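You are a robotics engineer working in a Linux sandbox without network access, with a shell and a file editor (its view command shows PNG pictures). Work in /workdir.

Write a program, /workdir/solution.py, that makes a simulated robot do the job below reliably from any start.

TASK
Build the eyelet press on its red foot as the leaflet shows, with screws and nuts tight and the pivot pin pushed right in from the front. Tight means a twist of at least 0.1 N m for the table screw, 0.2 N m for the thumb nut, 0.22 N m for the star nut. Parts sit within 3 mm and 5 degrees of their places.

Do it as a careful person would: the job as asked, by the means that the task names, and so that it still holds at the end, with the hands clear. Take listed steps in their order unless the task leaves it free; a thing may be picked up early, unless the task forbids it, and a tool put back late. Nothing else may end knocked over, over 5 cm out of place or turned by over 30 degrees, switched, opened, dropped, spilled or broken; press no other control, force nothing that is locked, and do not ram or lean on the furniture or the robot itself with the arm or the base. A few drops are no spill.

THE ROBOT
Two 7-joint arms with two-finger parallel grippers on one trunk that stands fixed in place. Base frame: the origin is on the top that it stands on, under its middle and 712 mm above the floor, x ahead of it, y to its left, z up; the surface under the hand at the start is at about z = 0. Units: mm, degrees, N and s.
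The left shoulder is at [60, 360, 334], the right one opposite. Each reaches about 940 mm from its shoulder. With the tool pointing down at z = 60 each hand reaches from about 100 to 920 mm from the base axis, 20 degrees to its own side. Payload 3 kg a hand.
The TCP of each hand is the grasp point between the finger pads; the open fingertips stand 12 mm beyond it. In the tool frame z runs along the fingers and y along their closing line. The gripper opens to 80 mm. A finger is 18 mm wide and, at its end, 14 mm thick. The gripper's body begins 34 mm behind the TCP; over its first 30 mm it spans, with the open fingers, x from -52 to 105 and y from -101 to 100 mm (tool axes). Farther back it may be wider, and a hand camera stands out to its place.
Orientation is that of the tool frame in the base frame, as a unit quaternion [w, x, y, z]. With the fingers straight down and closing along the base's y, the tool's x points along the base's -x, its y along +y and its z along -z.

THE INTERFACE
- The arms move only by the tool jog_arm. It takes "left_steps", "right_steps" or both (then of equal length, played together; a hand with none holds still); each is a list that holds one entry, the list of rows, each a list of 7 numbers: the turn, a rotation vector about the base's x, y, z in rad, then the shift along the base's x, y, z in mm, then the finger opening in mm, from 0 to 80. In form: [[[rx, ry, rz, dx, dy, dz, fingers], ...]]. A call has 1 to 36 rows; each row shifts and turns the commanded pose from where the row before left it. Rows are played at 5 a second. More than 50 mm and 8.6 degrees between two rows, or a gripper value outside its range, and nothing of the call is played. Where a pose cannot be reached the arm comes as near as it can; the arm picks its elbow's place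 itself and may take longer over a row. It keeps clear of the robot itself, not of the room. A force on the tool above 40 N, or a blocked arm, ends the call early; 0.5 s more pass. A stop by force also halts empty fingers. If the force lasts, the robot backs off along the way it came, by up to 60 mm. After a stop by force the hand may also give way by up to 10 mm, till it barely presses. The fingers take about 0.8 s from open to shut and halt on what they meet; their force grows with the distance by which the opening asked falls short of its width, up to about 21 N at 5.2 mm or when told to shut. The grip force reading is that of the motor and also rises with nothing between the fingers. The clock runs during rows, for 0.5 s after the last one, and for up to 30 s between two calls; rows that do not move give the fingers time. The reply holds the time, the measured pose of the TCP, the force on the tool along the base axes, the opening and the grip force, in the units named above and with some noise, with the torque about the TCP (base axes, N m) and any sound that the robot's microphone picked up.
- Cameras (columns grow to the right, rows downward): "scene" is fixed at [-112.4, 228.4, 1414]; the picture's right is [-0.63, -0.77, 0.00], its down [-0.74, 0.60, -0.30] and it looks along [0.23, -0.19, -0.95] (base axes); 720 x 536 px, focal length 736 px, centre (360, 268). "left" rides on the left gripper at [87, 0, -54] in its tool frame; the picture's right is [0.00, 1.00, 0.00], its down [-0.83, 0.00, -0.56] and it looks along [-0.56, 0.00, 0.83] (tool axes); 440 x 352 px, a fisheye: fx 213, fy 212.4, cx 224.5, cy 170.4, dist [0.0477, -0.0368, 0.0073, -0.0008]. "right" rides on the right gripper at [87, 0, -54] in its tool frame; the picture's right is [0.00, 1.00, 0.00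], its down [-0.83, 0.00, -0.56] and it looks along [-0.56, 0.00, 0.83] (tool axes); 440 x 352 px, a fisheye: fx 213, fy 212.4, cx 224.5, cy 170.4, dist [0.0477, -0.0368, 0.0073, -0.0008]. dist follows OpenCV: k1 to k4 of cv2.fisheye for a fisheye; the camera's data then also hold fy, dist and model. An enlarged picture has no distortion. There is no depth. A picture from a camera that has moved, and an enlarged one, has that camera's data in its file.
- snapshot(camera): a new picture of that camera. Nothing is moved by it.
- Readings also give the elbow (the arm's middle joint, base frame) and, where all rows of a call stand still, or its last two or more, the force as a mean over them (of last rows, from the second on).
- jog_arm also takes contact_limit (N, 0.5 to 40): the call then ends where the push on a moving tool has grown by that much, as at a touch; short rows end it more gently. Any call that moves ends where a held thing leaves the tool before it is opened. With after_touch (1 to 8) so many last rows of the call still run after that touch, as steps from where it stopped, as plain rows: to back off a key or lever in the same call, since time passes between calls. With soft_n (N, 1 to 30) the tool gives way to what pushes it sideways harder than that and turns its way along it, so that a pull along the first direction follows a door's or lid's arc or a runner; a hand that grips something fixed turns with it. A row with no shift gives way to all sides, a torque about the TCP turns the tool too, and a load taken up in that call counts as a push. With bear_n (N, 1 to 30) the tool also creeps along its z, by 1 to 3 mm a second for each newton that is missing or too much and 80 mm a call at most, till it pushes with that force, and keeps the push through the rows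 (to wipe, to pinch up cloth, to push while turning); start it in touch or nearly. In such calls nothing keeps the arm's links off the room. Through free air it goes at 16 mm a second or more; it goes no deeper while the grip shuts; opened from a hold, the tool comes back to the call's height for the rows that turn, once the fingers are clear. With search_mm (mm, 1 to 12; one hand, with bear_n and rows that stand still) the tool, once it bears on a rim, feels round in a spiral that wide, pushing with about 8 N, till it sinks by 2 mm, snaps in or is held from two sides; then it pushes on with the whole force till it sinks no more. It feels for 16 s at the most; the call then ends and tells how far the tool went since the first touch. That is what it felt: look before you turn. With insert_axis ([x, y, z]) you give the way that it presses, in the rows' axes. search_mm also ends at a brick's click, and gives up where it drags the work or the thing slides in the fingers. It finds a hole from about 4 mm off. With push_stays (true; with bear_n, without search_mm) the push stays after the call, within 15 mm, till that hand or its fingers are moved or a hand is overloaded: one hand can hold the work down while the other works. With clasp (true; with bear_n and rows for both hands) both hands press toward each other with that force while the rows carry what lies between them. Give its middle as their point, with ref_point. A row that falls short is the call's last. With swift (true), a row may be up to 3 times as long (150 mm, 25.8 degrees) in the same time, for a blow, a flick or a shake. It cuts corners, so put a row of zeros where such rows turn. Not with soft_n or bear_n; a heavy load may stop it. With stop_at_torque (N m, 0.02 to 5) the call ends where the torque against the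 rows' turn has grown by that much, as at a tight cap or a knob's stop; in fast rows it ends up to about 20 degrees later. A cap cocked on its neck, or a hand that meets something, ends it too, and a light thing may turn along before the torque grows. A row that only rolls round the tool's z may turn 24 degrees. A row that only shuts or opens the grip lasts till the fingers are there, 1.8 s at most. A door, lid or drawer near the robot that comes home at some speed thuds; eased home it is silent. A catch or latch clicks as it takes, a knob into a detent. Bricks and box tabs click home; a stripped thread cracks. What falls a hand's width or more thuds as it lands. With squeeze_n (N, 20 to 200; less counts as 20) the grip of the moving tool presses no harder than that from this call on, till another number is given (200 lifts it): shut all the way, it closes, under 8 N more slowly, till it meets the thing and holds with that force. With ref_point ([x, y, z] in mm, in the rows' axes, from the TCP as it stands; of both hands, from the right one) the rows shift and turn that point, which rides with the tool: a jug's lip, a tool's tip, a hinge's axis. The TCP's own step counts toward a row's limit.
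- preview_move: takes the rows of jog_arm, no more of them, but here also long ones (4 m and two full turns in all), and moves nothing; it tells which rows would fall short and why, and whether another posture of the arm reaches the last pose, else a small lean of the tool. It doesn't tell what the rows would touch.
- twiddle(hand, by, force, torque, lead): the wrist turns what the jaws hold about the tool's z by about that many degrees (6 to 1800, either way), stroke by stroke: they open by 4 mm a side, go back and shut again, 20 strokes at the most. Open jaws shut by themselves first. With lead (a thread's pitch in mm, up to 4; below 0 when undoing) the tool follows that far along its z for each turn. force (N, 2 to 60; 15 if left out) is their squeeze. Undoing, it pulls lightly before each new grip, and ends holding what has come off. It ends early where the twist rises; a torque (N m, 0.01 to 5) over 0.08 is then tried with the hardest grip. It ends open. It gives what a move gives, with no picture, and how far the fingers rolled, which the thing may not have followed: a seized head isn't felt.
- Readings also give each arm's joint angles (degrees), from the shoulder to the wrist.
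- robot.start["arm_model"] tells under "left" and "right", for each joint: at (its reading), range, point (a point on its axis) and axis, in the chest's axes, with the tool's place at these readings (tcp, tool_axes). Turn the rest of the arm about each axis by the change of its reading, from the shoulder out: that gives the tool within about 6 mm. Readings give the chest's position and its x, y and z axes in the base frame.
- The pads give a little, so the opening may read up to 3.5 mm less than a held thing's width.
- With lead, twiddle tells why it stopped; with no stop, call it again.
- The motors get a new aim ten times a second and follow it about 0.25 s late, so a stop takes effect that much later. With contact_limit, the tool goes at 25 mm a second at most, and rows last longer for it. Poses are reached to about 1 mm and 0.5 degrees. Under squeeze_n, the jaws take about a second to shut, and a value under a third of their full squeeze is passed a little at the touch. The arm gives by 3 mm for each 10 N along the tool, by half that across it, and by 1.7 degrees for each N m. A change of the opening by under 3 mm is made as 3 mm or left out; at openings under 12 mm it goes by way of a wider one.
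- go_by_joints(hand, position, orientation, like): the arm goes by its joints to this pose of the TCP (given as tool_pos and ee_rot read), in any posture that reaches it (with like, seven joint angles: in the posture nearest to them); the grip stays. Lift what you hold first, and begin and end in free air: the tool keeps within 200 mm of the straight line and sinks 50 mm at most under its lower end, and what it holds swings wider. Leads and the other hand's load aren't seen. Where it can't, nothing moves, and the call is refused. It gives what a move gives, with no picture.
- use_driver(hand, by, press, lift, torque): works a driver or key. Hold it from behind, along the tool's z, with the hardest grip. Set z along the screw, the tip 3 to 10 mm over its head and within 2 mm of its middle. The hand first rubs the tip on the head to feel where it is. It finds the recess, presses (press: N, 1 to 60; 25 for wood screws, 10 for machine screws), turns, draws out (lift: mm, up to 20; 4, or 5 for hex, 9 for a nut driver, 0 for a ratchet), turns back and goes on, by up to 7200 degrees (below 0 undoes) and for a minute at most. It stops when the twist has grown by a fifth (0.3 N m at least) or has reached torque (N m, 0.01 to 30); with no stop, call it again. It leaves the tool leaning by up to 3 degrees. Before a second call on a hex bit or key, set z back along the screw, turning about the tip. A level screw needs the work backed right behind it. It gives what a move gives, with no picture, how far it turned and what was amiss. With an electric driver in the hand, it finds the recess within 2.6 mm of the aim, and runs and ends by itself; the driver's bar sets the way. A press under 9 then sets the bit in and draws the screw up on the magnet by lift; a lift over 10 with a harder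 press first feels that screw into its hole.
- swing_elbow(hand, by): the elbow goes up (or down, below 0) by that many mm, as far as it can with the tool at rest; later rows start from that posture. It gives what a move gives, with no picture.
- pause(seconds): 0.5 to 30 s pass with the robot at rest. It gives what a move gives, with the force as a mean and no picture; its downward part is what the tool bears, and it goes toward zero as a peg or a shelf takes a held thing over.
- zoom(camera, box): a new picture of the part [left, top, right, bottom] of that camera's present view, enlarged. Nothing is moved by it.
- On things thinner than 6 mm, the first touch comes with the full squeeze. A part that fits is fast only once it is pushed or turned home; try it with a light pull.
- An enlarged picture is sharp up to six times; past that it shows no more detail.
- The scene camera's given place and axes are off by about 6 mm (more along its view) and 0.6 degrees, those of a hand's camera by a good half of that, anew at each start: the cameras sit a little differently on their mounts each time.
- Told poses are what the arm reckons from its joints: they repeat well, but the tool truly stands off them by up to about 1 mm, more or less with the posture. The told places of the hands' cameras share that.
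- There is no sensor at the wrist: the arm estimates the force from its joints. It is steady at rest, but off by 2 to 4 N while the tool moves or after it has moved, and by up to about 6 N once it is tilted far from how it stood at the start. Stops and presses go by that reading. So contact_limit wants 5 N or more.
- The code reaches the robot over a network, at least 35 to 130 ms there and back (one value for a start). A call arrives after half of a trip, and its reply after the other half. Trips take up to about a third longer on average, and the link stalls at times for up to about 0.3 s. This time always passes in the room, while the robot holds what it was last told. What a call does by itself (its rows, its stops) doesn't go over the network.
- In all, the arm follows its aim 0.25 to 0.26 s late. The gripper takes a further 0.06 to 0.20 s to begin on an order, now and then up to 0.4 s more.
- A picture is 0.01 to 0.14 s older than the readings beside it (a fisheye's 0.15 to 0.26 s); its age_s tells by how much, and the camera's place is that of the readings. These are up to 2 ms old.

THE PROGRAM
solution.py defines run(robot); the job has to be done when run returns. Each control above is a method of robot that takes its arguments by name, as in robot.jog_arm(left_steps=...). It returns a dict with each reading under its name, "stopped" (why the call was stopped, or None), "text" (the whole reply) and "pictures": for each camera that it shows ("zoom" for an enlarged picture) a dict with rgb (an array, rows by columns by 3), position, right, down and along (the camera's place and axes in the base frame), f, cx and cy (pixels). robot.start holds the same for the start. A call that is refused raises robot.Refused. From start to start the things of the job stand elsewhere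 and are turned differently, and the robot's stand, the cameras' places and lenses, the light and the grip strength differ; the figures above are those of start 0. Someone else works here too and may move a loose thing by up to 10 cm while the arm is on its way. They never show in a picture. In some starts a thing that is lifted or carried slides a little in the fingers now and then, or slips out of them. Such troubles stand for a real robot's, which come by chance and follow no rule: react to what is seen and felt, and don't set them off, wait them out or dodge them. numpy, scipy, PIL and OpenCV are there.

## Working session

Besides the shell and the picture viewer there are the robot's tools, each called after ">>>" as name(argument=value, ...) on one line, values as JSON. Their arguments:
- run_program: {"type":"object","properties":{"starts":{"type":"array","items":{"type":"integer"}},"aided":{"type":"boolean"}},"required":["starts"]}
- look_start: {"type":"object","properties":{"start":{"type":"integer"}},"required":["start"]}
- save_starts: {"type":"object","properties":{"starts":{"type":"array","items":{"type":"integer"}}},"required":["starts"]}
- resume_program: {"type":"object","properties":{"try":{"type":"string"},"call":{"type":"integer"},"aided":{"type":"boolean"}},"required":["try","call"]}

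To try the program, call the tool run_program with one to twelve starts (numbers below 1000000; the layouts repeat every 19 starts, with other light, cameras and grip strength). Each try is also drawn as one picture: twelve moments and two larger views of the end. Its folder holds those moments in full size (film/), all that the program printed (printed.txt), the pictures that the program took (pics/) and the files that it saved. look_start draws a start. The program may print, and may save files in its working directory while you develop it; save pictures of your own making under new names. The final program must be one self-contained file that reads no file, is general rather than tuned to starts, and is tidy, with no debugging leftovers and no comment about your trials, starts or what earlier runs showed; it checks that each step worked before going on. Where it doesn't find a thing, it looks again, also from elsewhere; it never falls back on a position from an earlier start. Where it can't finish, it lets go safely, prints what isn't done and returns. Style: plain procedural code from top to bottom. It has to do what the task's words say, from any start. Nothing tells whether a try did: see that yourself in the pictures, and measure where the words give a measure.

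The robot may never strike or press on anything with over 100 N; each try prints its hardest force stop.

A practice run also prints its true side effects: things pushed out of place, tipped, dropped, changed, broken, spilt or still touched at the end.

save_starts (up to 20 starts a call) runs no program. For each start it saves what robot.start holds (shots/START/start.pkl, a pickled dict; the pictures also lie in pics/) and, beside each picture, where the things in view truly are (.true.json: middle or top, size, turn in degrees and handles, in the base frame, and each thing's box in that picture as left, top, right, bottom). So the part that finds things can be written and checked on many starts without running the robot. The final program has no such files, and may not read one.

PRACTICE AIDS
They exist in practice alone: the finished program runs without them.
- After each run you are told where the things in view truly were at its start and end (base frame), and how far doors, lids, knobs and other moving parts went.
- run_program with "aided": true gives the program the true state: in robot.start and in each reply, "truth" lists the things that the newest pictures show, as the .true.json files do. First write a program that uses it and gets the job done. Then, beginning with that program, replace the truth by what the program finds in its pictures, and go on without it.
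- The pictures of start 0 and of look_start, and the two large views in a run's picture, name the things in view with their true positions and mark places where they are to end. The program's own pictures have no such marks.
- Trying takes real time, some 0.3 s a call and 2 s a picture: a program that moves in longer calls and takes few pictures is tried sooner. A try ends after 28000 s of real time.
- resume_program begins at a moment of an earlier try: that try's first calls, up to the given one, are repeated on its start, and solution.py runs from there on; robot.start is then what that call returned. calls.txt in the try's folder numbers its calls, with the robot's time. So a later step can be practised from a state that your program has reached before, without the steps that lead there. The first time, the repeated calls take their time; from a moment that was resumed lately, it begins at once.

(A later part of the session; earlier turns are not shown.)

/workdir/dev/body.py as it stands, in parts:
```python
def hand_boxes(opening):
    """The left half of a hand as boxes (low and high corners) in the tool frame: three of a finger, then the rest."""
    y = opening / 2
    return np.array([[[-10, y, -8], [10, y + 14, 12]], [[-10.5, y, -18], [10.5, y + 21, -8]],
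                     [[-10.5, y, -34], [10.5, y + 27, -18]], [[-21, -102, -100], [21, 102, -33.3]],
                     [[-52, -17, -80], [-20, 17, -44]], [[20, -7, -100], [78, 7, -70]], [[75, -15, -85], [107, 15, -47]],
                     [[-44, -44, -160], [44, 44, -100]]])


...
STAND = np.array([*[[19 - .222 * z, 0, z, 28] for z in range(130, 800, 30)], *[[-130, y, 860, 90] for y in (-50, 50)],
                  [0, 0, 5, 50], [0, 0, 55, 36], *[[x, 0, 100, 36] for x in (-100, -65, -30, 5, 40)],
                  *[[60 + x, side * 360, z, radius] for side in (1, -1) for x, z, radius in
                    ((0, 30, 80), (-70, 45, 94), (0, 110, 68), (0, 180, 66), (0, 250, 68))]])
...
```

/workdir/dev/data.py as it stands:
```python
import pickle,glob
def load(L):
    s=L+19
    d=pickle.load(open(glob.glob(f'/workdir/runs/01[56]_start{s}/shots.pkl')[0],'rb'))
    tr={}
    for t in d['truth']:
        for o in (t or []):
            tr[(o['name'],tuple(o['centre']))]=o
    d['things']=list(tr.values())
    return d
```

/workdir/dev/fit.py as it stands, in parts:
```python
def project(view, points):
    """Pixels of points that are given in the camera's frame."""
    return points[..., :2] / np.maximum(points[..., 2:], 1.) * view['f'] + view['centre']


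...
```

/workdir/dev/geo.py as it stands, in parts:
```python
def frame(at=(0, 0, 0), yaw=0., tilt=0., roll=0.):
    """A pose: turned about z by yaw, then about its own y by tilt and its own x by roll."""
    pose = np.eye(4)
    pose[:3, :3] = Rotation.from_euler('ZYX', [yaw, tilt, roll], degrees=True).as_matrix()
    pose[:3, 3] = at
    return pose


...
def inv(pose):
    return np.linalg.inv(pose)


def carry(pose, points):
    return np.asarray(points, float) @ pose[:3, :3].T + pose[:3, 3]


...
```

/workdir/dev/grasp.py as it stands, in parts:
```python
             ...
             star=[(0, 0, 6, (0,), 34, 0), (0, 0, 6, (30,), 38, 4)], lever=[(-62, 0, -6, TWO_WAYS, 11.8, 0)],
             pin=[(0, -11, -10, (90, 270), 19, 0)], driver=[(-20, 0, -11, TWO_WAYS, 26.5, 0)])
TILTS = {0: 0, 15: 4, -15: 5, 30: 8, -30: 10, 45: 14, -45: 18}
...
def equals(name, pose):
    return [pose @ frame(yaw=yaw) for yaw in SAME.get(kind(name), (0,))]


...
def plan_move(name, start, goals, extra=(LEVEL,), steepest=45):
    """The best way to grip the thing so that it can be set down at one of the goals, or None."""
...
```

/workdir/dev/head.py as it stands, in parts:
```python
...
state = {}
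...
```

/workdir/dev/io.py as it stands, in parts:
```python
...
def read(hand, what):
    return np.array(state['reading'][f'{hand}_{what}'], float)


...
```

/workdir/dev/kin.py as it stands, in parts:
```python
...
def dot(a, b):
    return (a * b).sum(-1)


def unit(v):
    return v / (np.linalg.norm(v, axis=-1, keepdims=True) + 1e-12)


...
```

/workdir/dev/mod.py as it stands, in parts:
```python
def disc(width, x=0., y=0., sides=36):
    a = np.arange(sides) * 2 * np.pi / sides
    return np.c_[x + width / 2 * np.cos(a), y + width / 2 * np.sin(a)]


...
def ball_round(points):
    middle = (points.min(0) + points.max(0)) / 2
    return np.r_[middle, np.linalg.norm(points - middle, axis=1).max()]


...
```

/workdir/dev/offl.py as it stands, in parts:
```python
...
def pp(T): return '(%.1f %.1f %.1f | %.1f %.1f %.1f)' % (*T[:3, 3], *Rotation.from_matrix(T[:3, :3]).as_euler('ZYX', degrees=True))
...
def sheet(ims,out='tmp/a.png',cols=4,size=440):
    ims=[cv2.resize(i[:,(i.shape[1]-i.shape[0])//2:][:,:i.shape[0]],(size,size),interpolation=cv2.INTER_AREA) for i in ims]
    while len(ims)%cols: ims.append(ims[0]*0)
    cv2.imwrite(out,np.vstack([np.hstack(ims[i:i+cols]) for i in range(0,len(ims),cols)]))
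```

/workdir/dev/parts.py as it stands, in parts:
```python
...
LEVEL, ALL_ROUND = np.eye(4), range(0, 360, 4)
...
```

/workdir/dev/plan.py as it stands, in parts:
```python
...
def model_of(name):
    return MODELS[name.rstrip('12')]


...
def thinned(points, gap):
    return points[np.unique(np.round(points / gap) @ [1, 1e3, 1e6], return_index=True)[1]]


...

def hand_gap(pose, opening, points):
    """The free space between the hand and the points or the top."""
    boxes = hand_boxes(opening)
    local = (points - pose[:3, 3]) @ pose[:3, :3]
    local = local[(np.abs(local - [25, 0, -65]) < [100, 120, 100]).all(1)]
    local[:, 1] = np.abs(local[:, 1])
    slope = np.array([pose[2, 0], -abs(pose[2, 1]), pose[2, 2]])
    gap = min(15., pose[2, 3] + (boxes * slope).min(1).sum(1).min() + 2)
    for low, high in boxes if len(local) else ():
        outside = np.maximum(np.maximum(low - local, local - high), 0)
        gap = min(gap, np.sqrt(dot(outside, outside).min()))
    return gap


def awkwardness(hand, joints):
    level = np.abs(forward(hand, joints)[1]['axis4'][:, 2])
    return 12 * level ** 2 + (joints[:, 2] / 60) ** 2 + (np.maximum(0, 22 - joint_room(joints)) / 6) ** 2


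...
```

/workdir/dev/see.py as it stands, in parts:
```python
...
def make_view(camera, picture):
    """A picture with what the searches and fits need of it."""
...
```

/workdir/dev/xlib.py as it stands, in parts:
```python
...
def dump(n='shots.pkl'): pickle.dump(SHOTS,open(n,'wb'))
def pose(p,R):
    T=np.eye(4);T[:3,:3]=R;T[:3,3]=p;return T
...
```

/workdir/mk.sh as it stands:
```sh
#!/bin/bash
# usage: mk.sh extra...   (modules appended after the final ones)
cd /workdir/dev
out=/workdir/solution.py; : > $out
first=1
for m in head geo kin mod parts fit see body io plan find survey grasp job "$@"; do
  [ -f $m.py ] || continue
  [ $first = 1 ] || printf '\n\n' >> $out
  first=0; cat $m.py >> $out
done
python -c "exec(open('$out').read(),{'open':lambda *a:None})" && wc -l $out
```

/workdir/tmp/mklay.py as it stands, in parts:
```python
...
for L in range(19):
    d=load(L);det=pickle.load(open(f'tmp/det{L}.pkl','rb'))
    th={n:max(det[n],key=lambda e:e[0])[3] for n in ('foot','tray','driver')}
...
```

```bash
cd /workdir; export OMP_NUM_THREADS=1 OPENBLAS_NUM_THREADS=1; sed -i 's/survey grasp job/survey grasp handle drive job/' mk.sh dev/offl.py
cat > dev/handle.py <<'E'
# The leaflet's order: what each part sits on, its seat there, and how far before the seat it first meets something.
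SEATS = dict(table=('foot', frame((0, 0, 20)), 0), screw1=('foot', frame((-28, 0, 16)), 12), screw2=('foot', frame((28, 0, 16)), 12),
             anvil=('foot', frame((0, 0, 7.5)), 20.5), guide=('foot', frame((59, 0, 20)), 20.5),
             thumb=('foot', frame((63, 0, 30)), 10.5), tube=('foot', frame((117, 0, 20)), 101.5),
             arm=('foot', frame((0, 0, 80)), 41.5), spring=('arm', frame((0, 0, 22)), 3),
             collar=('foot', frame((117, 0, 102)), 19.5), ram=('arm', frame((0, 0, -31.5)), 79.5),
             star=('foot', frame((117, 0, 110)), 11.5), lever=('arm', frame((50.3, 0, 65)), 25),
             pin=('arm', frame((50.3, -12.7, 65)), 36))
# Moves from the seat that the hand also needs room for.
MOVES = dict(tube=(frame((0, 0, 14)),), pin=(frame((0, -42, 0)), LEVEL),
             thumb=(LEVEL, frame(yaw=35), LEVEL, frame(yaw=-35)), star=(LEVEL, frame(yaw=60), LEVEL, frame(yaw=-60)))
E
cat > tmp/plantest.py <<'E'
exec(open('dev/offl.py').read())
LAY=pickle.load(open('tmp/layouts.pkl','rb'));LAY[16]['fan']=frame((451,548,0),6)
def desc(p):
    if not p: return 'NONE'
    g=p['grip'];return '%s%d:%.0f'%(p['hand'][0],round(np.degrees(np.arcsin(g[2,0]))),p['total'])+('w%d'%p['wait'][0] if p['wait'][0]!=-45 else '')
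for L in map(int,sys.argv[1:]):
    state.clear();state.update(things=dict(LAY[L]),held={},reading={});th=state['things'];t=time.time();row=[]
    for n,(base,seat,entry) in SEATS.items():
        if n=='anvil': row.append('driver '+desc(plan_move('driver',th['driver'],[th['driver']])))
        goal=th[base]@seat
        p=plan_move(n,th[n],equals(n,goal),MOVES.get(n,(LEVEL,)),0 if n in('thumb','star') else 45)
        s=n+' '+desc(p)
        if not p or p['total']>25: s+=' <pick only '+desc(plan_move(n,th[n],equals(n,th[n])))+' at '+pp(th[n])+'>'
        row.append(s);th[n]=goal
    print(L,'%.0fs'%(time.time()-t),' | '.join(row),flush=True)
E
(python tmp/plantest.py 0 1 2 3 4 5 6 7 8 9 > tmp/o1 2>&1 &  python tmp/plantest.py 10 11 12 13 14 15 16 17 18 > tmp/o2 2>&1; wait); cat tmp/o1 tmp/o2
```

```text
0 30s table NONE <pick only r15:24w30 at (210.0 265.0 0.0 | 10.0 0.0 0.0)> | screw1 l0:11 | screw2 l0:10 | driver l0:10 | anvil NONE <pick only l0:7 at (362.0 -200.0 0.0 | 131.0 0.0 0.0)> | guide NONE <pick only r0:13 at (218.0 109.0 0.0 | 87.0 0.0 0.0)> | thumb NONE <pick only l0:8w30 at (187.0 -267.0 0.0 | -87.0 0.0 0.0)> | tube r15:8 | arm r30:15 | spring r15:6 | collar l30:20 | ram l15:7 | star NONE <pick only l-15:23w0 at (186.0 -352.0 0.0 | -65.0 0.0 0.0)> | lever r30:26 <pick only r30:19 at (360.3 -495.0 12.3 | 23.0 -1.3 0.0)> | pin NONE <pick only r45:32 at (305.9 -411.2 20.0 | -84.4 0.0 0.0)>
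1 27s table NONE <pick only r-15:28w30 at (182.0 279.0 0.0 | 168.0 0.0 0.0)> | screw1 r0:12 | screw2 l0:10 | driver r0:10 | anvil NONE <pick only l0:0 at (299.0 -261.0 8.0 | -23.0 0.0 0.0)> | guide NONE <pick only r0:14 at (135.0 164.0 0.0 | 122.0 0.0 0.0)> | thumb NONE <pick only l0:0 at (156.0 -116.0 0.0 | -33.0 0.0 0.0)> | tube NONE <pick only NONE at (544.0 240.0 0.0 | -148.0 0.0 0.0)> | arm r0:1 | spring r0:2 | collar r0:19 | ram l0:4 | star l0:13w0 | lever r-15:17 | pin NONE <pick only l15:23 at (286.7 -314.5 20.0 | -90.0 0.0 0.0)>
2 30s table NONE <pick only l0:53 at (32.0 171.0 0.0 | 75.0 0.0 0.0)> | screw1 l0:10 | screw2 l0:11 | driver l15:14 | anvil NONE <pick only l-15:5 at (236.0 -392.0 0.0 | 49.0 0.0 0.0)> | guide NONE <pick only r0:13 at (279.0 117.0 0.0 | 91.0 0.0 0.0)> | thumb NONE <pick only l0:3 at (195.0 -198.0 0.0 | -66.0 0.0 0.0)> | tube r0:9 | arm r0:2 | spring r0:5w30 | collar r0:15 | ram l15:7 | star NONE <pick only l-15:13w-80 at (101.0 -214.0 0.0 | 10.0 0.0 0.0)> | lever r30:18 | pin NONE <pick only l15:22 at (285.9 -366.6 20.0 | -90.3 0.0 0.0)>
3 33s table NONE <pick only r-30:30w30 at (217.0 315.0 0.0 | 147.0 0.0 0.0)> | screw1 l0:10 | screw2 l0:11 | driver r15:22 | anvil NONE <pick only l0:0 at (328.0 -356.0 8.0 | 76.0 0.0 0.0)> | guide NONE <pick only r30:21 at (293.0 124.0 0.0 | 8.0 0.0 0.0)> | thumb NONE <pick only l0:6w30 at (161.0 -224.0 0.0 | -70.0 0.0 0.0)> | tube r15:7 | arm r0:2 | spring r0:5w30 | collar r0:15 | ram l15:7 | star NONE <pick only l-15:17w0 at (170.0 -286.0 0.0 | -115.0 0.0 0.0)> | lever NONE <pick only NONE at (410.7 -168.9 12.3 | -101.0 -1.3 0.0)> | pin NONE <pick only r45:33 at (306.9 -414.5 20.0 | -80.8 0.0 0.0)>
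4 30s table NONE <pick only r0:13 at (275.0 195.0 0.0 | -60.0 0.0 0.0)> | screw1 r0:11 | screw2 l0:10 | driver l30:45 | anvil NONE <pick only l0:8w30 at (207.0 -313.0 0.0 | 180.0 0.0 0.0)> | guide NONE <pick only r0:29w30 at (178.0 242.0 0.0 | 80.0 0.0 0.0)> | thumb NONE <pick only l0:0 at (166.0 -115.0 0.0 | -59.0 0.0 0.0)> | tube r-15:12w30 | arm r0:1 | spring r30:14 | collar r0:20w30 | ram l0:4 | star l0:12 | lever r15:9 | pin NONE <pick only l15:22 at (279.8 -268.2 20.0 | -89.2 0.0 0.0)>
5 30s table NONE <pick only r45:53 at (133.0 80.0 0.0 | -38.0 0.0 0.0)> | screw1 l0:10 | screw2 l0:10 | driver l0:13 | anvil NONE <pick only l0:10w30 at (163.0 -253.0 0.0 | 130.0 0.0 0.0)> | guide NONE <pick only r0:13 at (264.0 71.0 0.0 | -4.0 0.0 0.0)> | thumb NONE <pick only l0:2 at (228.0 -227.0 0.0 | 34.0 0.0 0.0)> | tube r15:8 | arm l45:27 <pick only r-30:31 at (278.9 309.0 0.0 | -88.0 0.0 0.0)> | spring r0:5w30 | collar r-15:33w30 <pick only r-15:29w30 at (160.0 268.0 0.0 | -99.0 0.0 0.0)> | ram l15:7 | star l0:14w0 | lever NONE <pick only NONE at (403.9 -82.1 12.3 | 92.0 -1.3 -0.0)> | pin NONE <pick only l15:28w0 at (299.2 -403.6 20.0 | -93.5 0.0 0.0)>
6 28s table NONE <pick only r0:16 at (309.0 84.0 0.0 | 77.0 0.0 0.0)> | screw1 l0:10 | screw2 l0:10 | driver l15:15 | anvil NONE <pick only l15:6 at (410.0 -15.0 0.0 | -176.0 0.0 0.0)> | guide NONE <pick only r15:18 at (198.0 146.0 0.0 | 161.0 0.0 0.0)> | thumb NONE <pick only l15:5 at (209.0 -236.0 0.0 | -127.0 0.0 0.0)> | tube r-15:10 | arm r0:2 | spring r-15:8 | collar r0:24 | ram l15:7 | star r0:45 <pick only l-15:12 at (105.0 -210.0 0.0 | -113.0 0.0 0.0)> | lever NONE <pick only NONE at (353.8 -366.4 21.3 | -98.0 -1.3 0.0)> | pin NONE <pick only l15:28w0 at (293.0 -391.3 20.0 | -98.1 0.0 0.0)>
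7 28s table NONE <pick only NONE at (306.0 123.0 0.0 | -97.0 0.0 0.0)> | screw1 l0:10 | screw2 l0:10 | driver l0:10 | anvil NONE <pick only l0:0 at (437.0 -103.0 0.0 | 62.0 0.0 0.0)> | guide NONE <pick only NONE at (462.0 155.0 0.0 | -172.0 0.0 0.0)> | thumb NONE <pick only l-15:13w30 at (109.0 -228.0 0.0 | -93.0 0.0 0.0)> | tube r15:8 | arm r15:9 | spring r0:5w30 | collar l30:19 | ram r15:7 | star l0:14w0 | lever r0:20 | pin NONE <pick only r45:32 at (314.4 -410.2 20.0 | -84.6 0.0 0.0)>
Traceback (most recent call last):
  File "/workdir/tmp/plantest.py", line 11, in <module>
    p=plan_move(n,th[n],equals(n,goal),MOVES.get(n,(LEVEL,)),0 if n in('thumb','star') else 45)
                  ~~^^^
KeyError: 'star'
Traceback (most recent call last):
  File "/workdir/tmp/plantest.py", line 11, in <module>
    p=plan_move(n,th[n],equals(n,goal),MOVES.get(n,(LEVEL,)),0 if n in('thumb','star') else 45)
                  ~~^^^
KeyError: 'anvil'
```

```bash
cd /workdir; export OMP_NUM_THREADS=1 OPENBLAS_NUM_THREADS=1; python - <<'E'
p='/workdir/dev/plan.py';s=open(p).read()
a=s.index('def hand_gap');b=s.index('def awkwardness')
s=s[:a]+'''def hand_gap(pose, opening, points):
    """The free space between the hand and the points or the top; what lies under the fingertips doesn't count."""
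    boxes = hand_boxes(opening)
    heights = pose[2, 3] + (boxes * [pose[2, 0], -abs(pose[2, 1]), pose[2, 2]]).min(1).sum(1)
    local = (points[points[:, 2] > min(heights[0] - .5, heights[1:].min() - 6)] - pose[:3, 3]) @ pose[:3, :3]
    local = local[(np.abs(local - [25, 0, -65]) < [100, 120, 100]).all(1)]
    local[:, 1] = np.abs(local[:, 1])
    gap = min(15., heights[3:].min()) if heights.min() > .5 else 0.
    for low, high in boxes if len(local) else ():
        outside = np.maximum(np.maximum(low - local, local - high), 0)
        gap = min(gap, np.sqrt(dot(outside, outside).min()))
    return gap


'''+s[b:]
open(p,'w').write(s)
import pickle,numpy as np
LAY=pickle.load(open('tmp/layouts.pkl','rb'))
for L,th in LAY.items():
    det=pickle.load(open(f'tmp/det{L}.pkl','rb'))
    for n in det:
        if n not in th:
            e=max(det[n],key=lambda e:e[0]);th[n]=e[3];print(L,n,e[0],e[3][:3,3])
            if n!='lever' and th[n][2,3]<4: th[n][2,3]=0
pickle.dump(LAY,open('tmp/layouts.pkl','wb'))
E
(python tmp/plantest.py 0 1 2 3 4 5 6 7 8 9 > tmp/o1 2>&1 &  python tmp/plantest.py 10 11 12 13 14 15 16 17 18 > tmp/o2 2>&1; wait); cat tmp/o1 tmp/o2 | sed 's/ 0.0 0.0)//g; s/pick only //g; s/\.0 / /g'
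```

```text
8 star 0.5796064465307198 [150.67030025 128.37336794   0.2832114 ]
9 spring 0.39335652061778453 [5.94548082e+02 5.25467228e+02 1.24593722e-01]
10 anvil 0.33289563178691506 [ 3.39483768e+02 -1.86322557e+02 -1.92932872e-01]
10 star 0.4208086758041095 [ 2.24391386e+02  2.47644579e+02 -4.06590102e-02]
17 lever 0.4729552349422823 [ 169.2015043  -371.68660633   12.45241594]
0 11s table r15:8w30 | screw1 l0:0 | screw2 l0:0 | driver l0:0 | anvil l0:1 | guide l-15:14 | thumb NONE <l0:8w30 at (187 -267 0 | -87.0> | tube r15:8 | arm r30:15 | spring r0:5 | collar l30:9 | ram l15:4 | star NONE <l-15:21w0 at (186 -352 0 | -65.0> | lever r30:21 | pin NONE <r45:23 at (305.9 -411.2 20 | -84.4>
1 9s table r0:14w30 | screw1 r0:2 | screw2 l0:0 | driver r0:1 | anvil l0:0 | guide r-15:11 | thumb NONE <l0:0 at (156 -116 0 | -33.0> | tube NONE <NONE at (544 240 0 | -148.0> | arm r0:1 | spring r0:1 | collar r15:10w30 | ram l0:1 | star l0:12w0 | lever r-15:11 | pin NONE <l0:8 at (286.7 -314.5 20 | -90.0>
2 10s table l0:20 | screw1 l0:0 | screw2 l0:0 | driver l15:5 | anvil l0:3w0 | guide r-15:13 | thumb NONE <l0:3 at (195 -198 0 | -66.0> | tube r0:9 | arm r0:2 | spring r0:4w30 | collar r0:5 | ram l-15:6 | star NONE <l-15:11w-80 at (101 -214 0 | 10.0> | lever r30:13 | pin NONE <l15:11 at (285.9 -366.6 20 | -90.3>
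3 11s table r30:13w0 | screw1 l0:0 | screw2 l0:0 | driver l0:12 | anvil l0:0 | guide r30:13 | thumb NONE <l0:6w30 at (161 -224 0 | -70.0> | tube r15:7 | arm r0:2 | spring r0:4w30 | collar l0:5 | ram r15:5 | star NONE <l-15:15w0 at (170 -286 0 | -115.0> | lever NONE <NONE at (410.7 -168.9 12.3 | -101 -1.3 0.0)> | pin NONE <r45:23 at (306.9 -414.5 20 | -80.8>
4 11s table r15:4 | screw1 r0:0 | screw2 l0:0 | driver l30:36 | anvil l0:4w30 | guide r0:24w30 | thumb NONE <l0:0 at (166 -115 0 | -59.0> | tube r-15:12w30 | arm r0:1 | spring r30:13 | collar r-15:9w30 | ram l0:1 | star l0:11 | lever r15:5 | pin NONE <l0:8 at (279.8 -268.2 20 | -89.2>
5 13s table r45:32 <r45:50 at (133 80 0 | -38.0> | screw1 l0:0 | screw2 l0:0 | driver l0:4 | anvil l0:5w30 | guide r30:13 | thumb NONE <l0:2 at (228 -227 0 | 34.0> | tube r15:8 | arm l45:27 <r-30:31 at (278.9 309 0 | -88.0> | spring r0:4w30 | collar r-15:15w30 | ram l15:4 | star l0:13w0 | lever NONE <NONE at (403.9 -82.1 12.3 | 92 -1.3 -0.0)> | pin NONE <l0:8 at (299.2 -403.6 20 | -93.5>
6 15s table l15:4 | screw1 l0:0 | screw2 l0:0 | driver l15:5 | anvil l0:0 | guide r30:13 | thumb NONE <l15:5 at (209 -236 0 | -127.0> | tube r-15:10 | arm r0:2 | spring r-15:7 | collar r30:11 | ram l15:4 | star r0:44 <l-15:10 at (105 -210 0 | -113.0> | lever l0:1 | pin NONE <l0:9 at (293 -391.3 20 | -98.1>
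7 14s table NONE <NONE at (306 123 0 | -97.0> | screw1 l0:0 | screw2 l0:0 | driver l0:0 | anvil l0:0 | guide NONE <NONE at (462 155 0 | -172.0> | thumb NONE <l-15:13w30 at (109 -228 0 | -93.0> | tube r15:8 | arm r15:9 | spring r0:4w30 | collar l30:8 | ram l15:4 | star l0:13w0 | lever r0:11 | pin NONE <r45:23 at (314.4 -410.2 20 | -84.6>
8 12s table l15:5 | screw1 l0:0 | screw2 l0:0 | driver l0:0 | anvil l0:0 | guide NONE <NONE at (84 234 0 | -166.0> | thumb NONE <l-15:5 at (204 -245 0 | -73.0> | tube r30:9 | arm r45:19 | spring r0:1 | collar r30:13 | ram l15:4 | star r0:20 | lever r-15:10 | pin NONE <l0:8 at (300.8 -397 20 | -83.8>
9 13s table r15:4 | screw1 l0:0 | screw2 l0:0 | driver l30:9 | anvil l-15:10w30 | guide NONE <NONE at (175 153 0 | -6.0> | thumb NONE <l15:4 at (159 -183 0 | 108.0> | tube r-15:11w30 | arm r-15:18 | spring l0:9 | collar r0:10 | ram l0:0 | star NONE <l-15:16w0 at (181 -307 0 | -74.0> | lever r15:13 | pin NONE <l0:8 at (306.4 -337.1 20 | -80.5>
10 12s table r15:4 | screw1 r0:0 | screw2 l0:0 | driver l0:7 | anvil l0:0 | guide NONE <NONE at (85 208 0 | 176.0> | thumb NONE <l-30:11 at (117 -54 0 | -81.0> | tube r0:8 | arm r0:1 | spring r0:1 | collar r15:15 | ram l0:1 | star r0:13w30 | lever NONE <NONE at (474.6 -333.8 12.3 | 172 -1.3 0.0)> | pin NONE <l0:8 at (283.8 -274 20 | -96.5>
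11 11s table r15:9 | screw1 r0:0 | screw2 l0:0 | driver l30:18 | anvil r-15:7 | guide r0:15 | thumb NONE <l0:0 at (222 -148 0 | -99.0> | tube r0:10w30 | arm r0:1 | spring r0:4w30 | collar r30:13w0 | ram l0:1 | star l0:10 | lever r-15:8 | pin NONE <l0:8 at (293.7 -287.8 20 | -98.7>
12 15s table r15:4 | screw1 l0:0 | screw2 l0:0 | driver l15:5 | anvil r30:9 | guide r-15:30 <r0:7 at (281 237 0 | -80.0> | thumb NONE <l-15:6 at (201 -249 0 | 68.0> | tube r-15:14 | arm r15:9 | spring r0:8w0 | collar r30:8 | ram l15:4 | star NONE <NONE at (176 -354 0 | -103.0> | lever r0:5 | pin NONE <l15:22w0 at (287.5 -415 20 | -89.9>
13 11s table r15:5 | screw1 l0:0 | screw2 l0:0 | driver l0:5 | anvil l0:0 | guide r-15:19 | thumb NONE <l0:6w30 at (190 -249 0 | 88.0> | tube r15:11w0 | arm r0:2 | spring r0:6w30 | collar l0:10 | ram l15:4 | star l0:14w0 | lever l30:12 | pin NONE <r45:23 at (311.9 -405.5 20 | -81.4>
14 11s table NONE <NONE at (297 180 0 | 108.0> | screw1 r0:0 | screw2 l0:0 | driver NONE | anvil l0:1 | guide NONE <r30:19 at (112 223 0 | -30.0> | thumb NONE <l0:0 at (155 -152 0 | -104.0> | tube r0:6 | arm r30:8 | spring r0:4 | collar r-15:17w30 | ram l0:1 | star l0:18w30 | lever r15:5 | pin NONE <l0:8 at (296.2 -294.3 20 | -94.8>
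15 11s table r15:15 | screw1 l0:0 | screw2 l0:0 | driver l15:4 | anvil r0:2 | guide r30:22 | thumb NONE <l0:3 at (222 -224 0 | -100.0> | tube r15:8 | arm r0:3 | spring r0:4w30 | collar r-15:14w30 | ram l15:4 | star l0:12w30 | lever r15:22 | pin NONE <l0:8 at (303 -399.6 20 | -86.9>
16 15s table r30:8 | screw1 r0:0 | screw2 r0:0 | driver r0:0 | anvil r0:0 | guide l0:31 <l0:41 at (224 393 0 | -141.0> | thumb NONE <l0:1 at (265 12 0 | -84.0> | tube r15:11w30 | arm NONE <NONE at (406.5 332.7 0 | 13.0> | spring r-15:10w30 | collar NONE <NONE at (83 468 0 | -74.0> | ram r0:2 | star l0:9 | lever r0:4 | pin NONE <l0:8 at (303.7 -224.4 20 | -86.7>
17 23s table l0:0 | screw1 r15:8w0 | screw2 r30:10w0 | driver NONE | anvil r-15:16w0 | guide r-15:52w0 <r-15:32w0 at (504 -76 0 | -111.0> | thumb NONE <r45:15w0 at (316 -424 0 | -76.0> | tube l0:7 | arm l15:24 | spring l-15:6 | collar NONE <NONE at (81 -5 0 | -20.0> | ram r30:11w0 | star NONE <r45:53w0 at (160 -457 0 | -54.0> | lever NONE <NONE at (169.2 -371.7 12.5 | -72.1 -1.3 0.0)> | pin NONE <r15:12w0 at (303.1 -631.3 20 | -88.5>
18 9s table r30:15 | screw1 l0:0 | screw2 l0:0 | driver r15:6 | anvil l0:3 | guide NONE <NONE at (182 252 0 | 27.0> | thumb NONE <l0:0 at (244 -234 0 | 81.0> | tube r15:7 | arm r0:3 | spring r0:5w30 | collar l0:4 | ram r0:4 | star l0:13w30 | lever NONE <NONE at (404.9 -201.1 12.3 | -111 -1.3 0.0)> | pin NONE <r30:22 at (315.3 -459 20 | -84.5>
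```

```bash
cd /workdir; export OMP_NUM_THREADS=1 OPENBLAS_NUM_THREADS=1; python - <<'E'
p='/workdir/dev/body.py';s=open(p).read()
s=s.replace("[[20, -7, -100], [78, 7, -70]], [[75, -15, -85], [107, 15, -47]],\n                     [[-44","[[20, -7, -100], [58, 7, -76]], [[58, -7, -95], [78, 7, -69]],\n                     [[75, -15, -85], [107, 15, -47]], [[-44")
open(p,'w').write(s)
p='/workdir/dev/handle.py';s=open(p).read()
s=s.replace("thumb=(LEVEL, frame(yaw=35), LEVEL, frame(yaw=-35)), star=(LEVEL, frame(yaw=60), LEVEL, frame(yaw=-60)))","thumb=[frame(yaw=-yaw) for yaw in (0, 35, 70)], star=[frame(yaw=-yaw) for yaw in (0, 30, 60)])")
open(p,'w').write(s)
p='/workdir/dev/grasp.py';s=open(p).read()
s=s.replace("pin=[(0, -11,","pin=[(0, -13,")
open(p,'w').write(s)
E
cat > tmp/why.py <<'E'
exec(open('dev/offl.py').read())
LAY=pickle.load(open('tmp/layouts.pkl','rb'));LAY[16]['fan']=frame((451,548,0),6)
def setup(L,name):
    state.clear();state.update(things=dict(LAY[L]),held={},reading={});th=state['things']
    for n,(base,seat,entry) in SEATS.items():
        if n==name or (name=='driver' and n=='anvil'): break
        th[n]=th[base]@seat
    return th
def plot(th,name,title,half=220,S=440):
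    c=carry(th[name],ball_round(model_of(name)['skin'])[:3]);im=np.full((S,S,3),255,np.uint8);k=S/2/half
    px=lambda p:(int(S/2-(p[1]-c[1])*k),int(S/2-(p[0]-c[0])*k))
    for b in STAND[STAND[:,2]<400]: cv2.circle(im,px(b),int(b[3]*k),(170,170,170),1)
    P=[(p[2],p,n) for n,T in th.items() for p in carry(T,model_of(n)['skin'])]
    for z,p,n in sorted(P,key=lambda e:e[0]):
        col=(0,0,0) if n==name else tuple(int(x) for x in cv2.applyColorMap(np.uint8([[min(255,z*2.2)]]),cv2.COLORMAP_JET)[0,0])
        cv2.circle(im,px(p),1,col,-1)
    for n,T in th.items(): cv2.putText(im,n,px(T[:3,3]),0,.4,(160,0,160),1)
    cv2.putText(im,title,(3,14),0,.55,(0,0,200),2);cv2.rectangle(im,(0,0),(S-1,S-1),(0,0,0));return im
if __name__=='__main__':
    ims=[]
    for a in sys.argv[1:]:
        L,n=a.split(':');ims.append(plot(setup(int(L),n),n,a))
    sheet(ims)
E
python tmp/why.py 1:tube 3:lever 5:lever 5:table 7:table 7:guide 8:guide 9:guide 10:guide 10:lever 12:star 14:table 14:driver 16:arm 16:collar 17:driver 17:collar 17:lever 18:guide 18:lever
```

```text
Still running in the background as job /tmp/bash_jobs.1000/a26a9f1929e5 (pid 2287).
```

View /workdir/tmp/a.png

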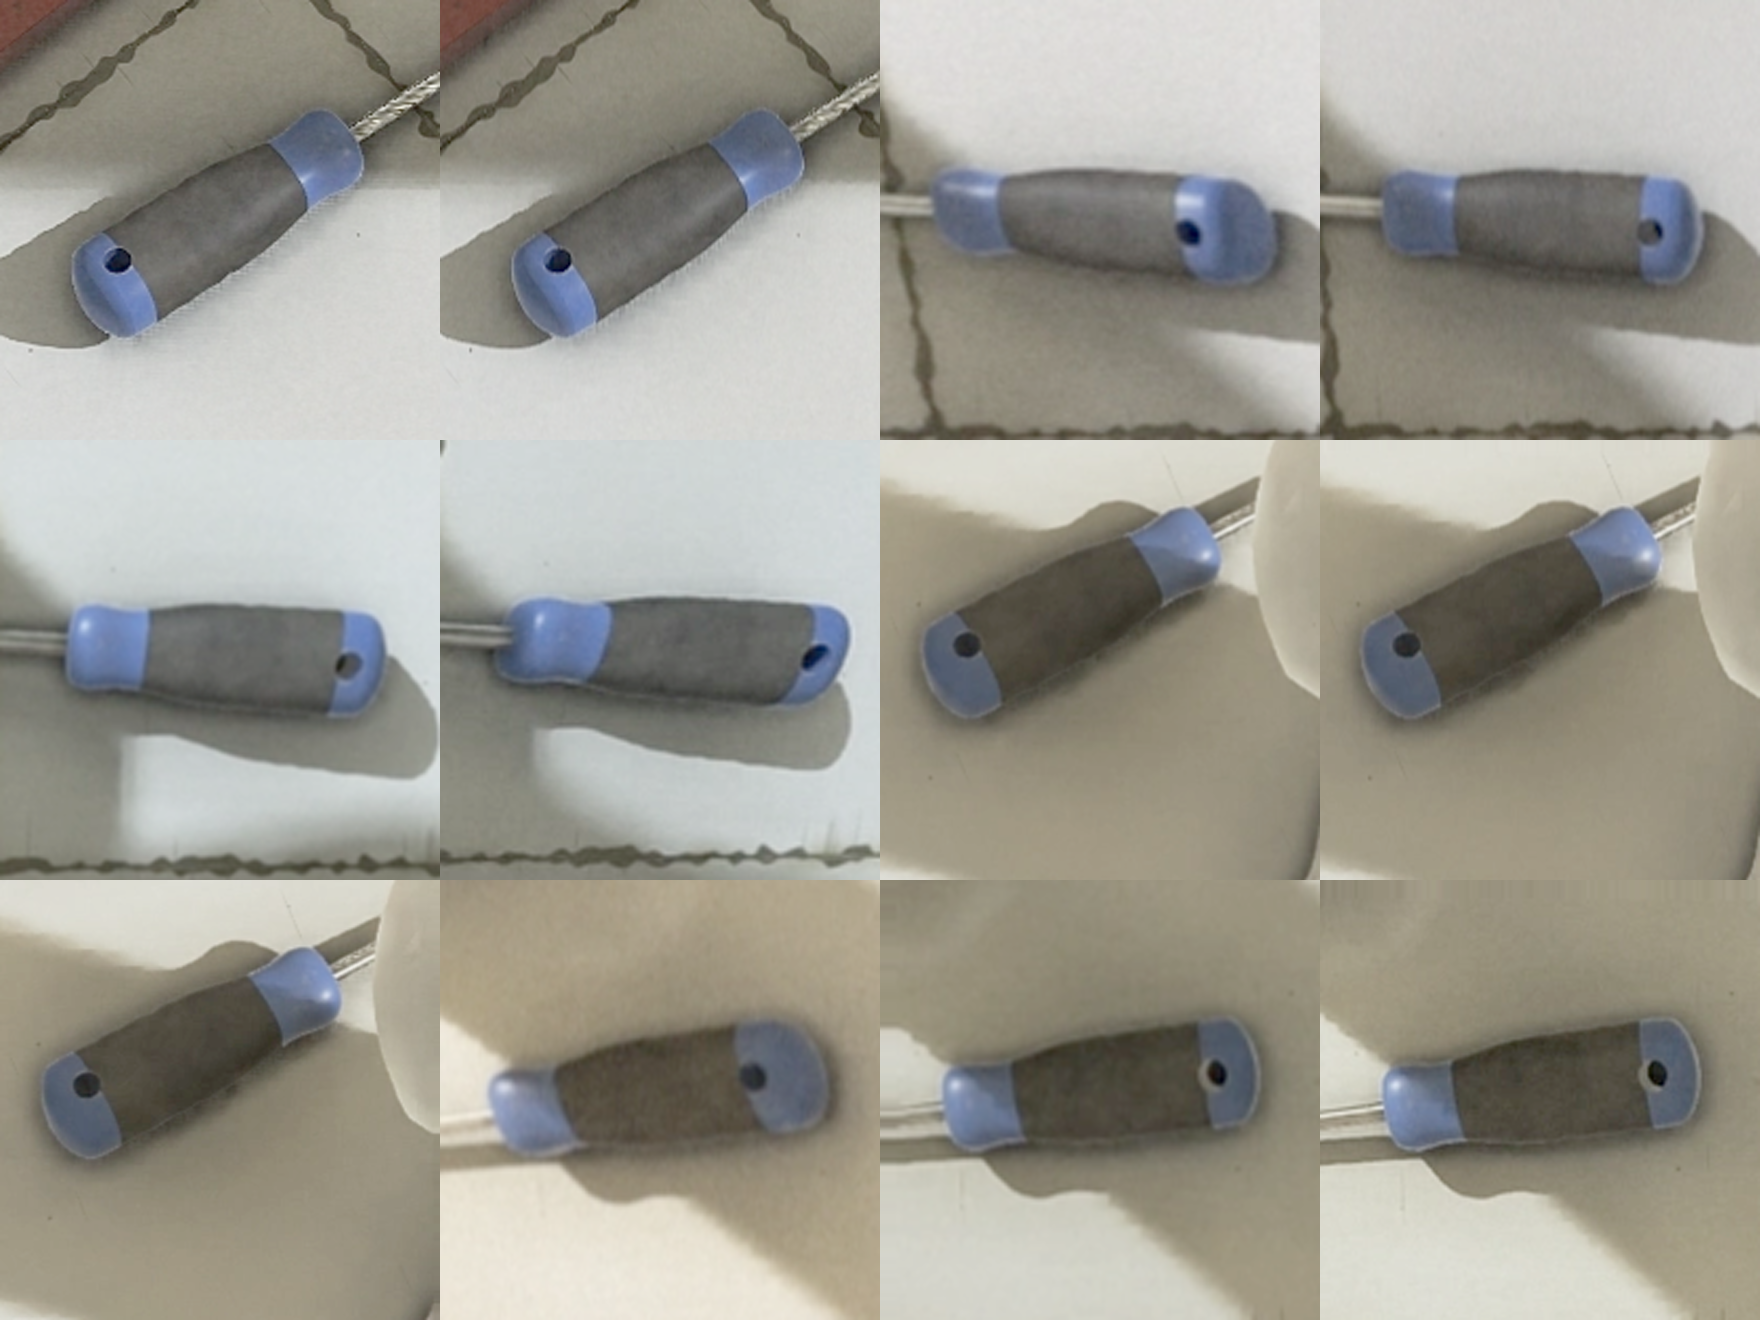

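```bash
kill -- -$(cat /tmp/bash_jobs.1000/a26a9f1929e5/pid); cd /workdir; export OMP_NUM_THREADS=1 OPENBLAS_NUM_THREADS=1; python - <<'E'
p='tmp/why.py';s=open(p).read()
s=s.replace("tuple(int(x) for x in cv2.applyColorMap(np.uint8([[min(255,z*2.2)]]),cv2.COLORMAP_JET)[0,0])","JET[int(max(0,min(255,z*2.2)))]")
s=s.replace("def setup","JET=cv2.applyColorMap(np.arange(256,dtype=np.uint8)[None],cv2.COLORMAP_JET)[0].tolist()\ndef setup")
s=s.replace("for p in carry(T,model_of(n)['skin'])]","for p in thinned(carry(T,model_of(n)['skin'])[::-1],3).tolist()]")
open(p,'w').write(s)
E
time timeout 200 python tmp/why.py 1:tube 3:lever 5:lever 5:table 7:table 7:guide 8:guide 9:guide 10:guide 10:lever 12:star 14:table 14:driver 16:arm 16:collar 17:driver 17:collar 17:lever 18:guide 18:lever
```

```text
real	0m1.818s
user	0m1.627s
sys	0m0.122s
```

View /workdir/tmp/a.png

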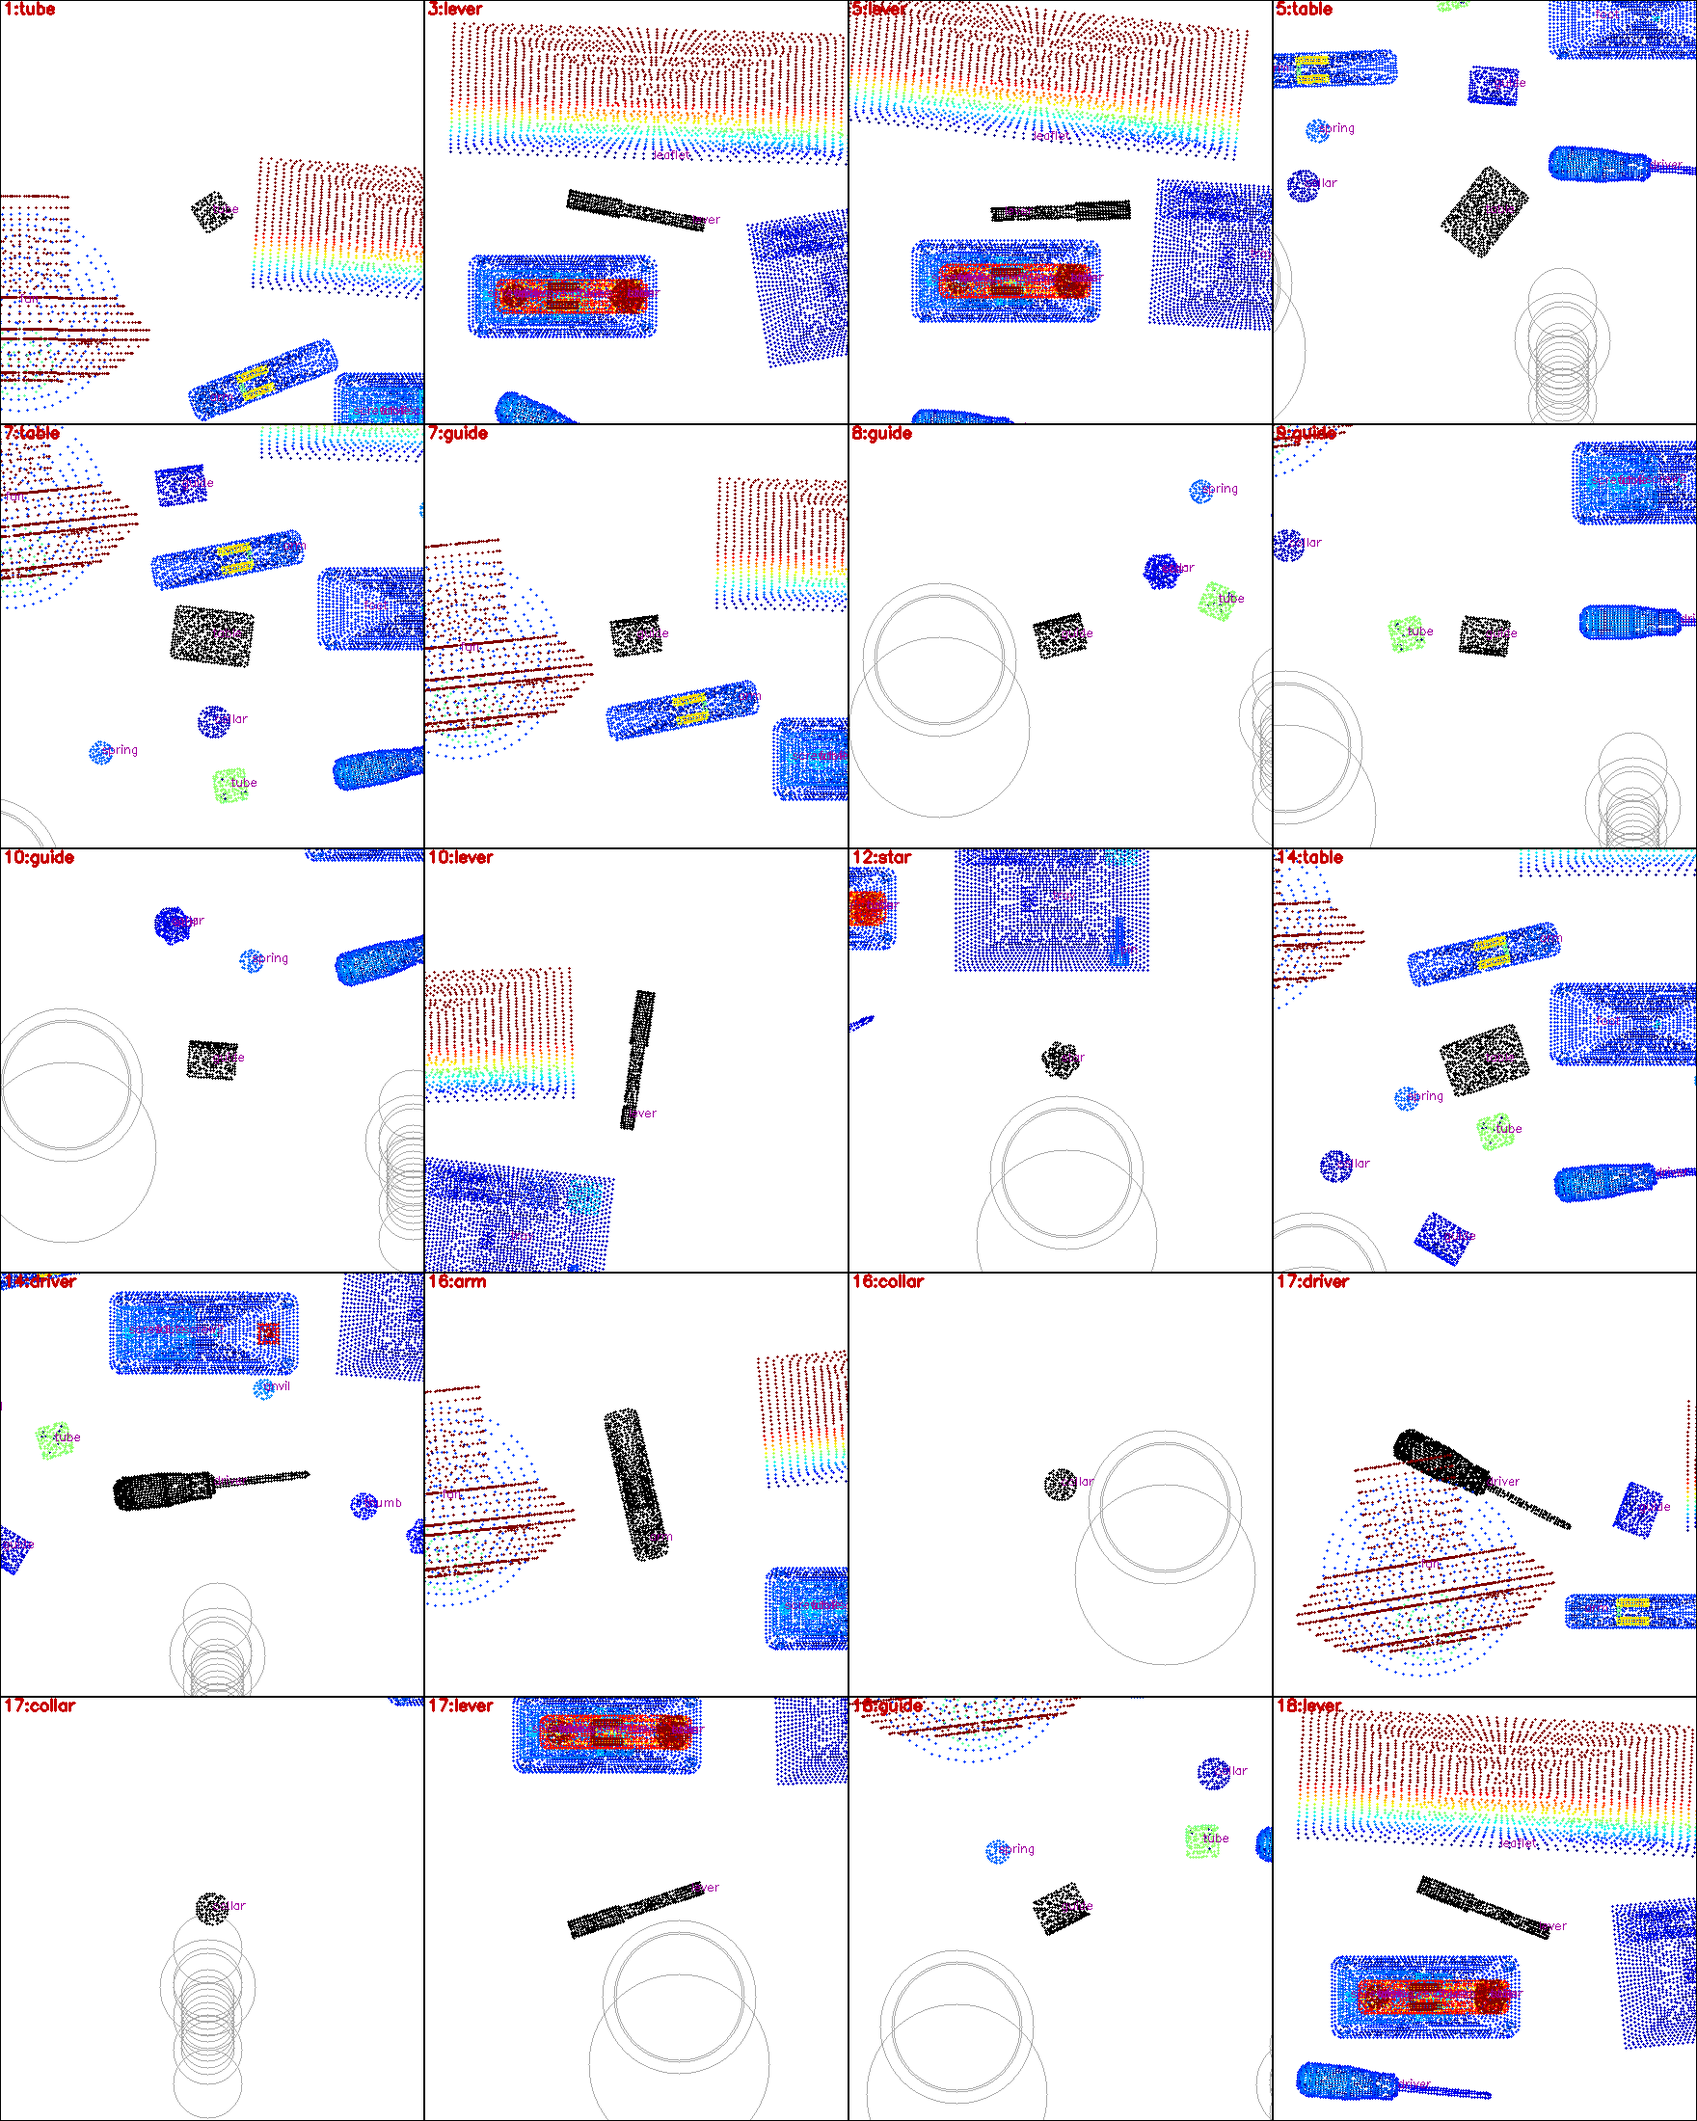

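```bash
cd /workdir; export OMP_NUM_THREADS=1 OPENBLAS_NUM_THREADS=1; cat > tmp/t2.py <<'E'
exec(open('dev/offl.py').read())
S=pickle.load(open('runs/006_start0/shots.pkl','rb'))
state.update(mount={k:np.eye(4) for k in ('left','right','scene')})
ims=[]
for s in S[:8]:
    v=make_view(s['hand'],s);im=np.ascontiguousarray(s['rgb'][:,:,::-1]);to=inv(v['told'])
    for b in STAND:
        c=carry(to,b[:3])
        if c[2]>b[3]+20 and b[2]<400:
            d=np.linalg.norm(c);n=c/d;a=unit(np.cross(n,[0,1,0]));bb=np.cross(n,a);r=b[3]
            ring=c*(1-r*r/d/d)+r*np.sqrt(1-r*r/d/d)*(disc(2)[:,:1]*a+disc(2)[:,1:]*bb)
            cv2.polylines(im,[project(v,ring).astype(np.int32)],True,(0,255,0),1)
    ims.append(im);print(v['told'][:3,3])
sheet(ims,size=400)
E
python tmp/t2.py; python - <<'E'
import sys;sys.path.insert(0,'/workdir/dev')
from data import load
for L in (8,9,10,17): print(L,[(o['name'],o['centre']) for o in load(L)['things'] if o['name'] in('star nut','return spring','eyelet anvil','press lever')])
E
grep -E "lever|driver|star " runs/017_start36/log.txt; grep -il "star nut" runs/015_start27/*
```

```text
[ 299.7 -185.7  453.3]
[ 384.4 -115.3  452.7]
[426.    0.4 268.4]
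[426.    0.4 268.4]
[ 264.3 -326.9  285.3]
[ 264.3 -326.9  285.3]
[247.5 -37.3 270.7]
[265.9 -94.  285.3]
8 [('eyelet anvil', [283.0, -328.0, 25.0]), ('return spring', [234.0, 88.0, 13.0]), ('press lever', [359.0, -507.0, 11.0])]
9 [('eyelet anvil', [140.0, -246.0, 17.0]), ('press lever', [308.0, -458.0, 11.0]), ('star nut', [181.0, -307.0, 8.0])]
10 [('return spring', [188.0, 167.0, 13.0]), ('press lever', [533.0, -342.0, 11.0])]
17 [('eyelet anvil', [498.0, -593.0, 17.0]), ('return spring', [147.0, -3.0, 13.0]), ('star nut', [160.0, -457.0, 8.0])]
[135 94s] star (161.0 -457.1 -0.4 | 2.4 0.0 0.0)
[135 94s] lever (531.5 -128.9 11.6 | 177.7 -1.4 0.0)
[135 94s] driver (197.6 -301.3 11.9 | -83.4 2.8 -0.1)
```

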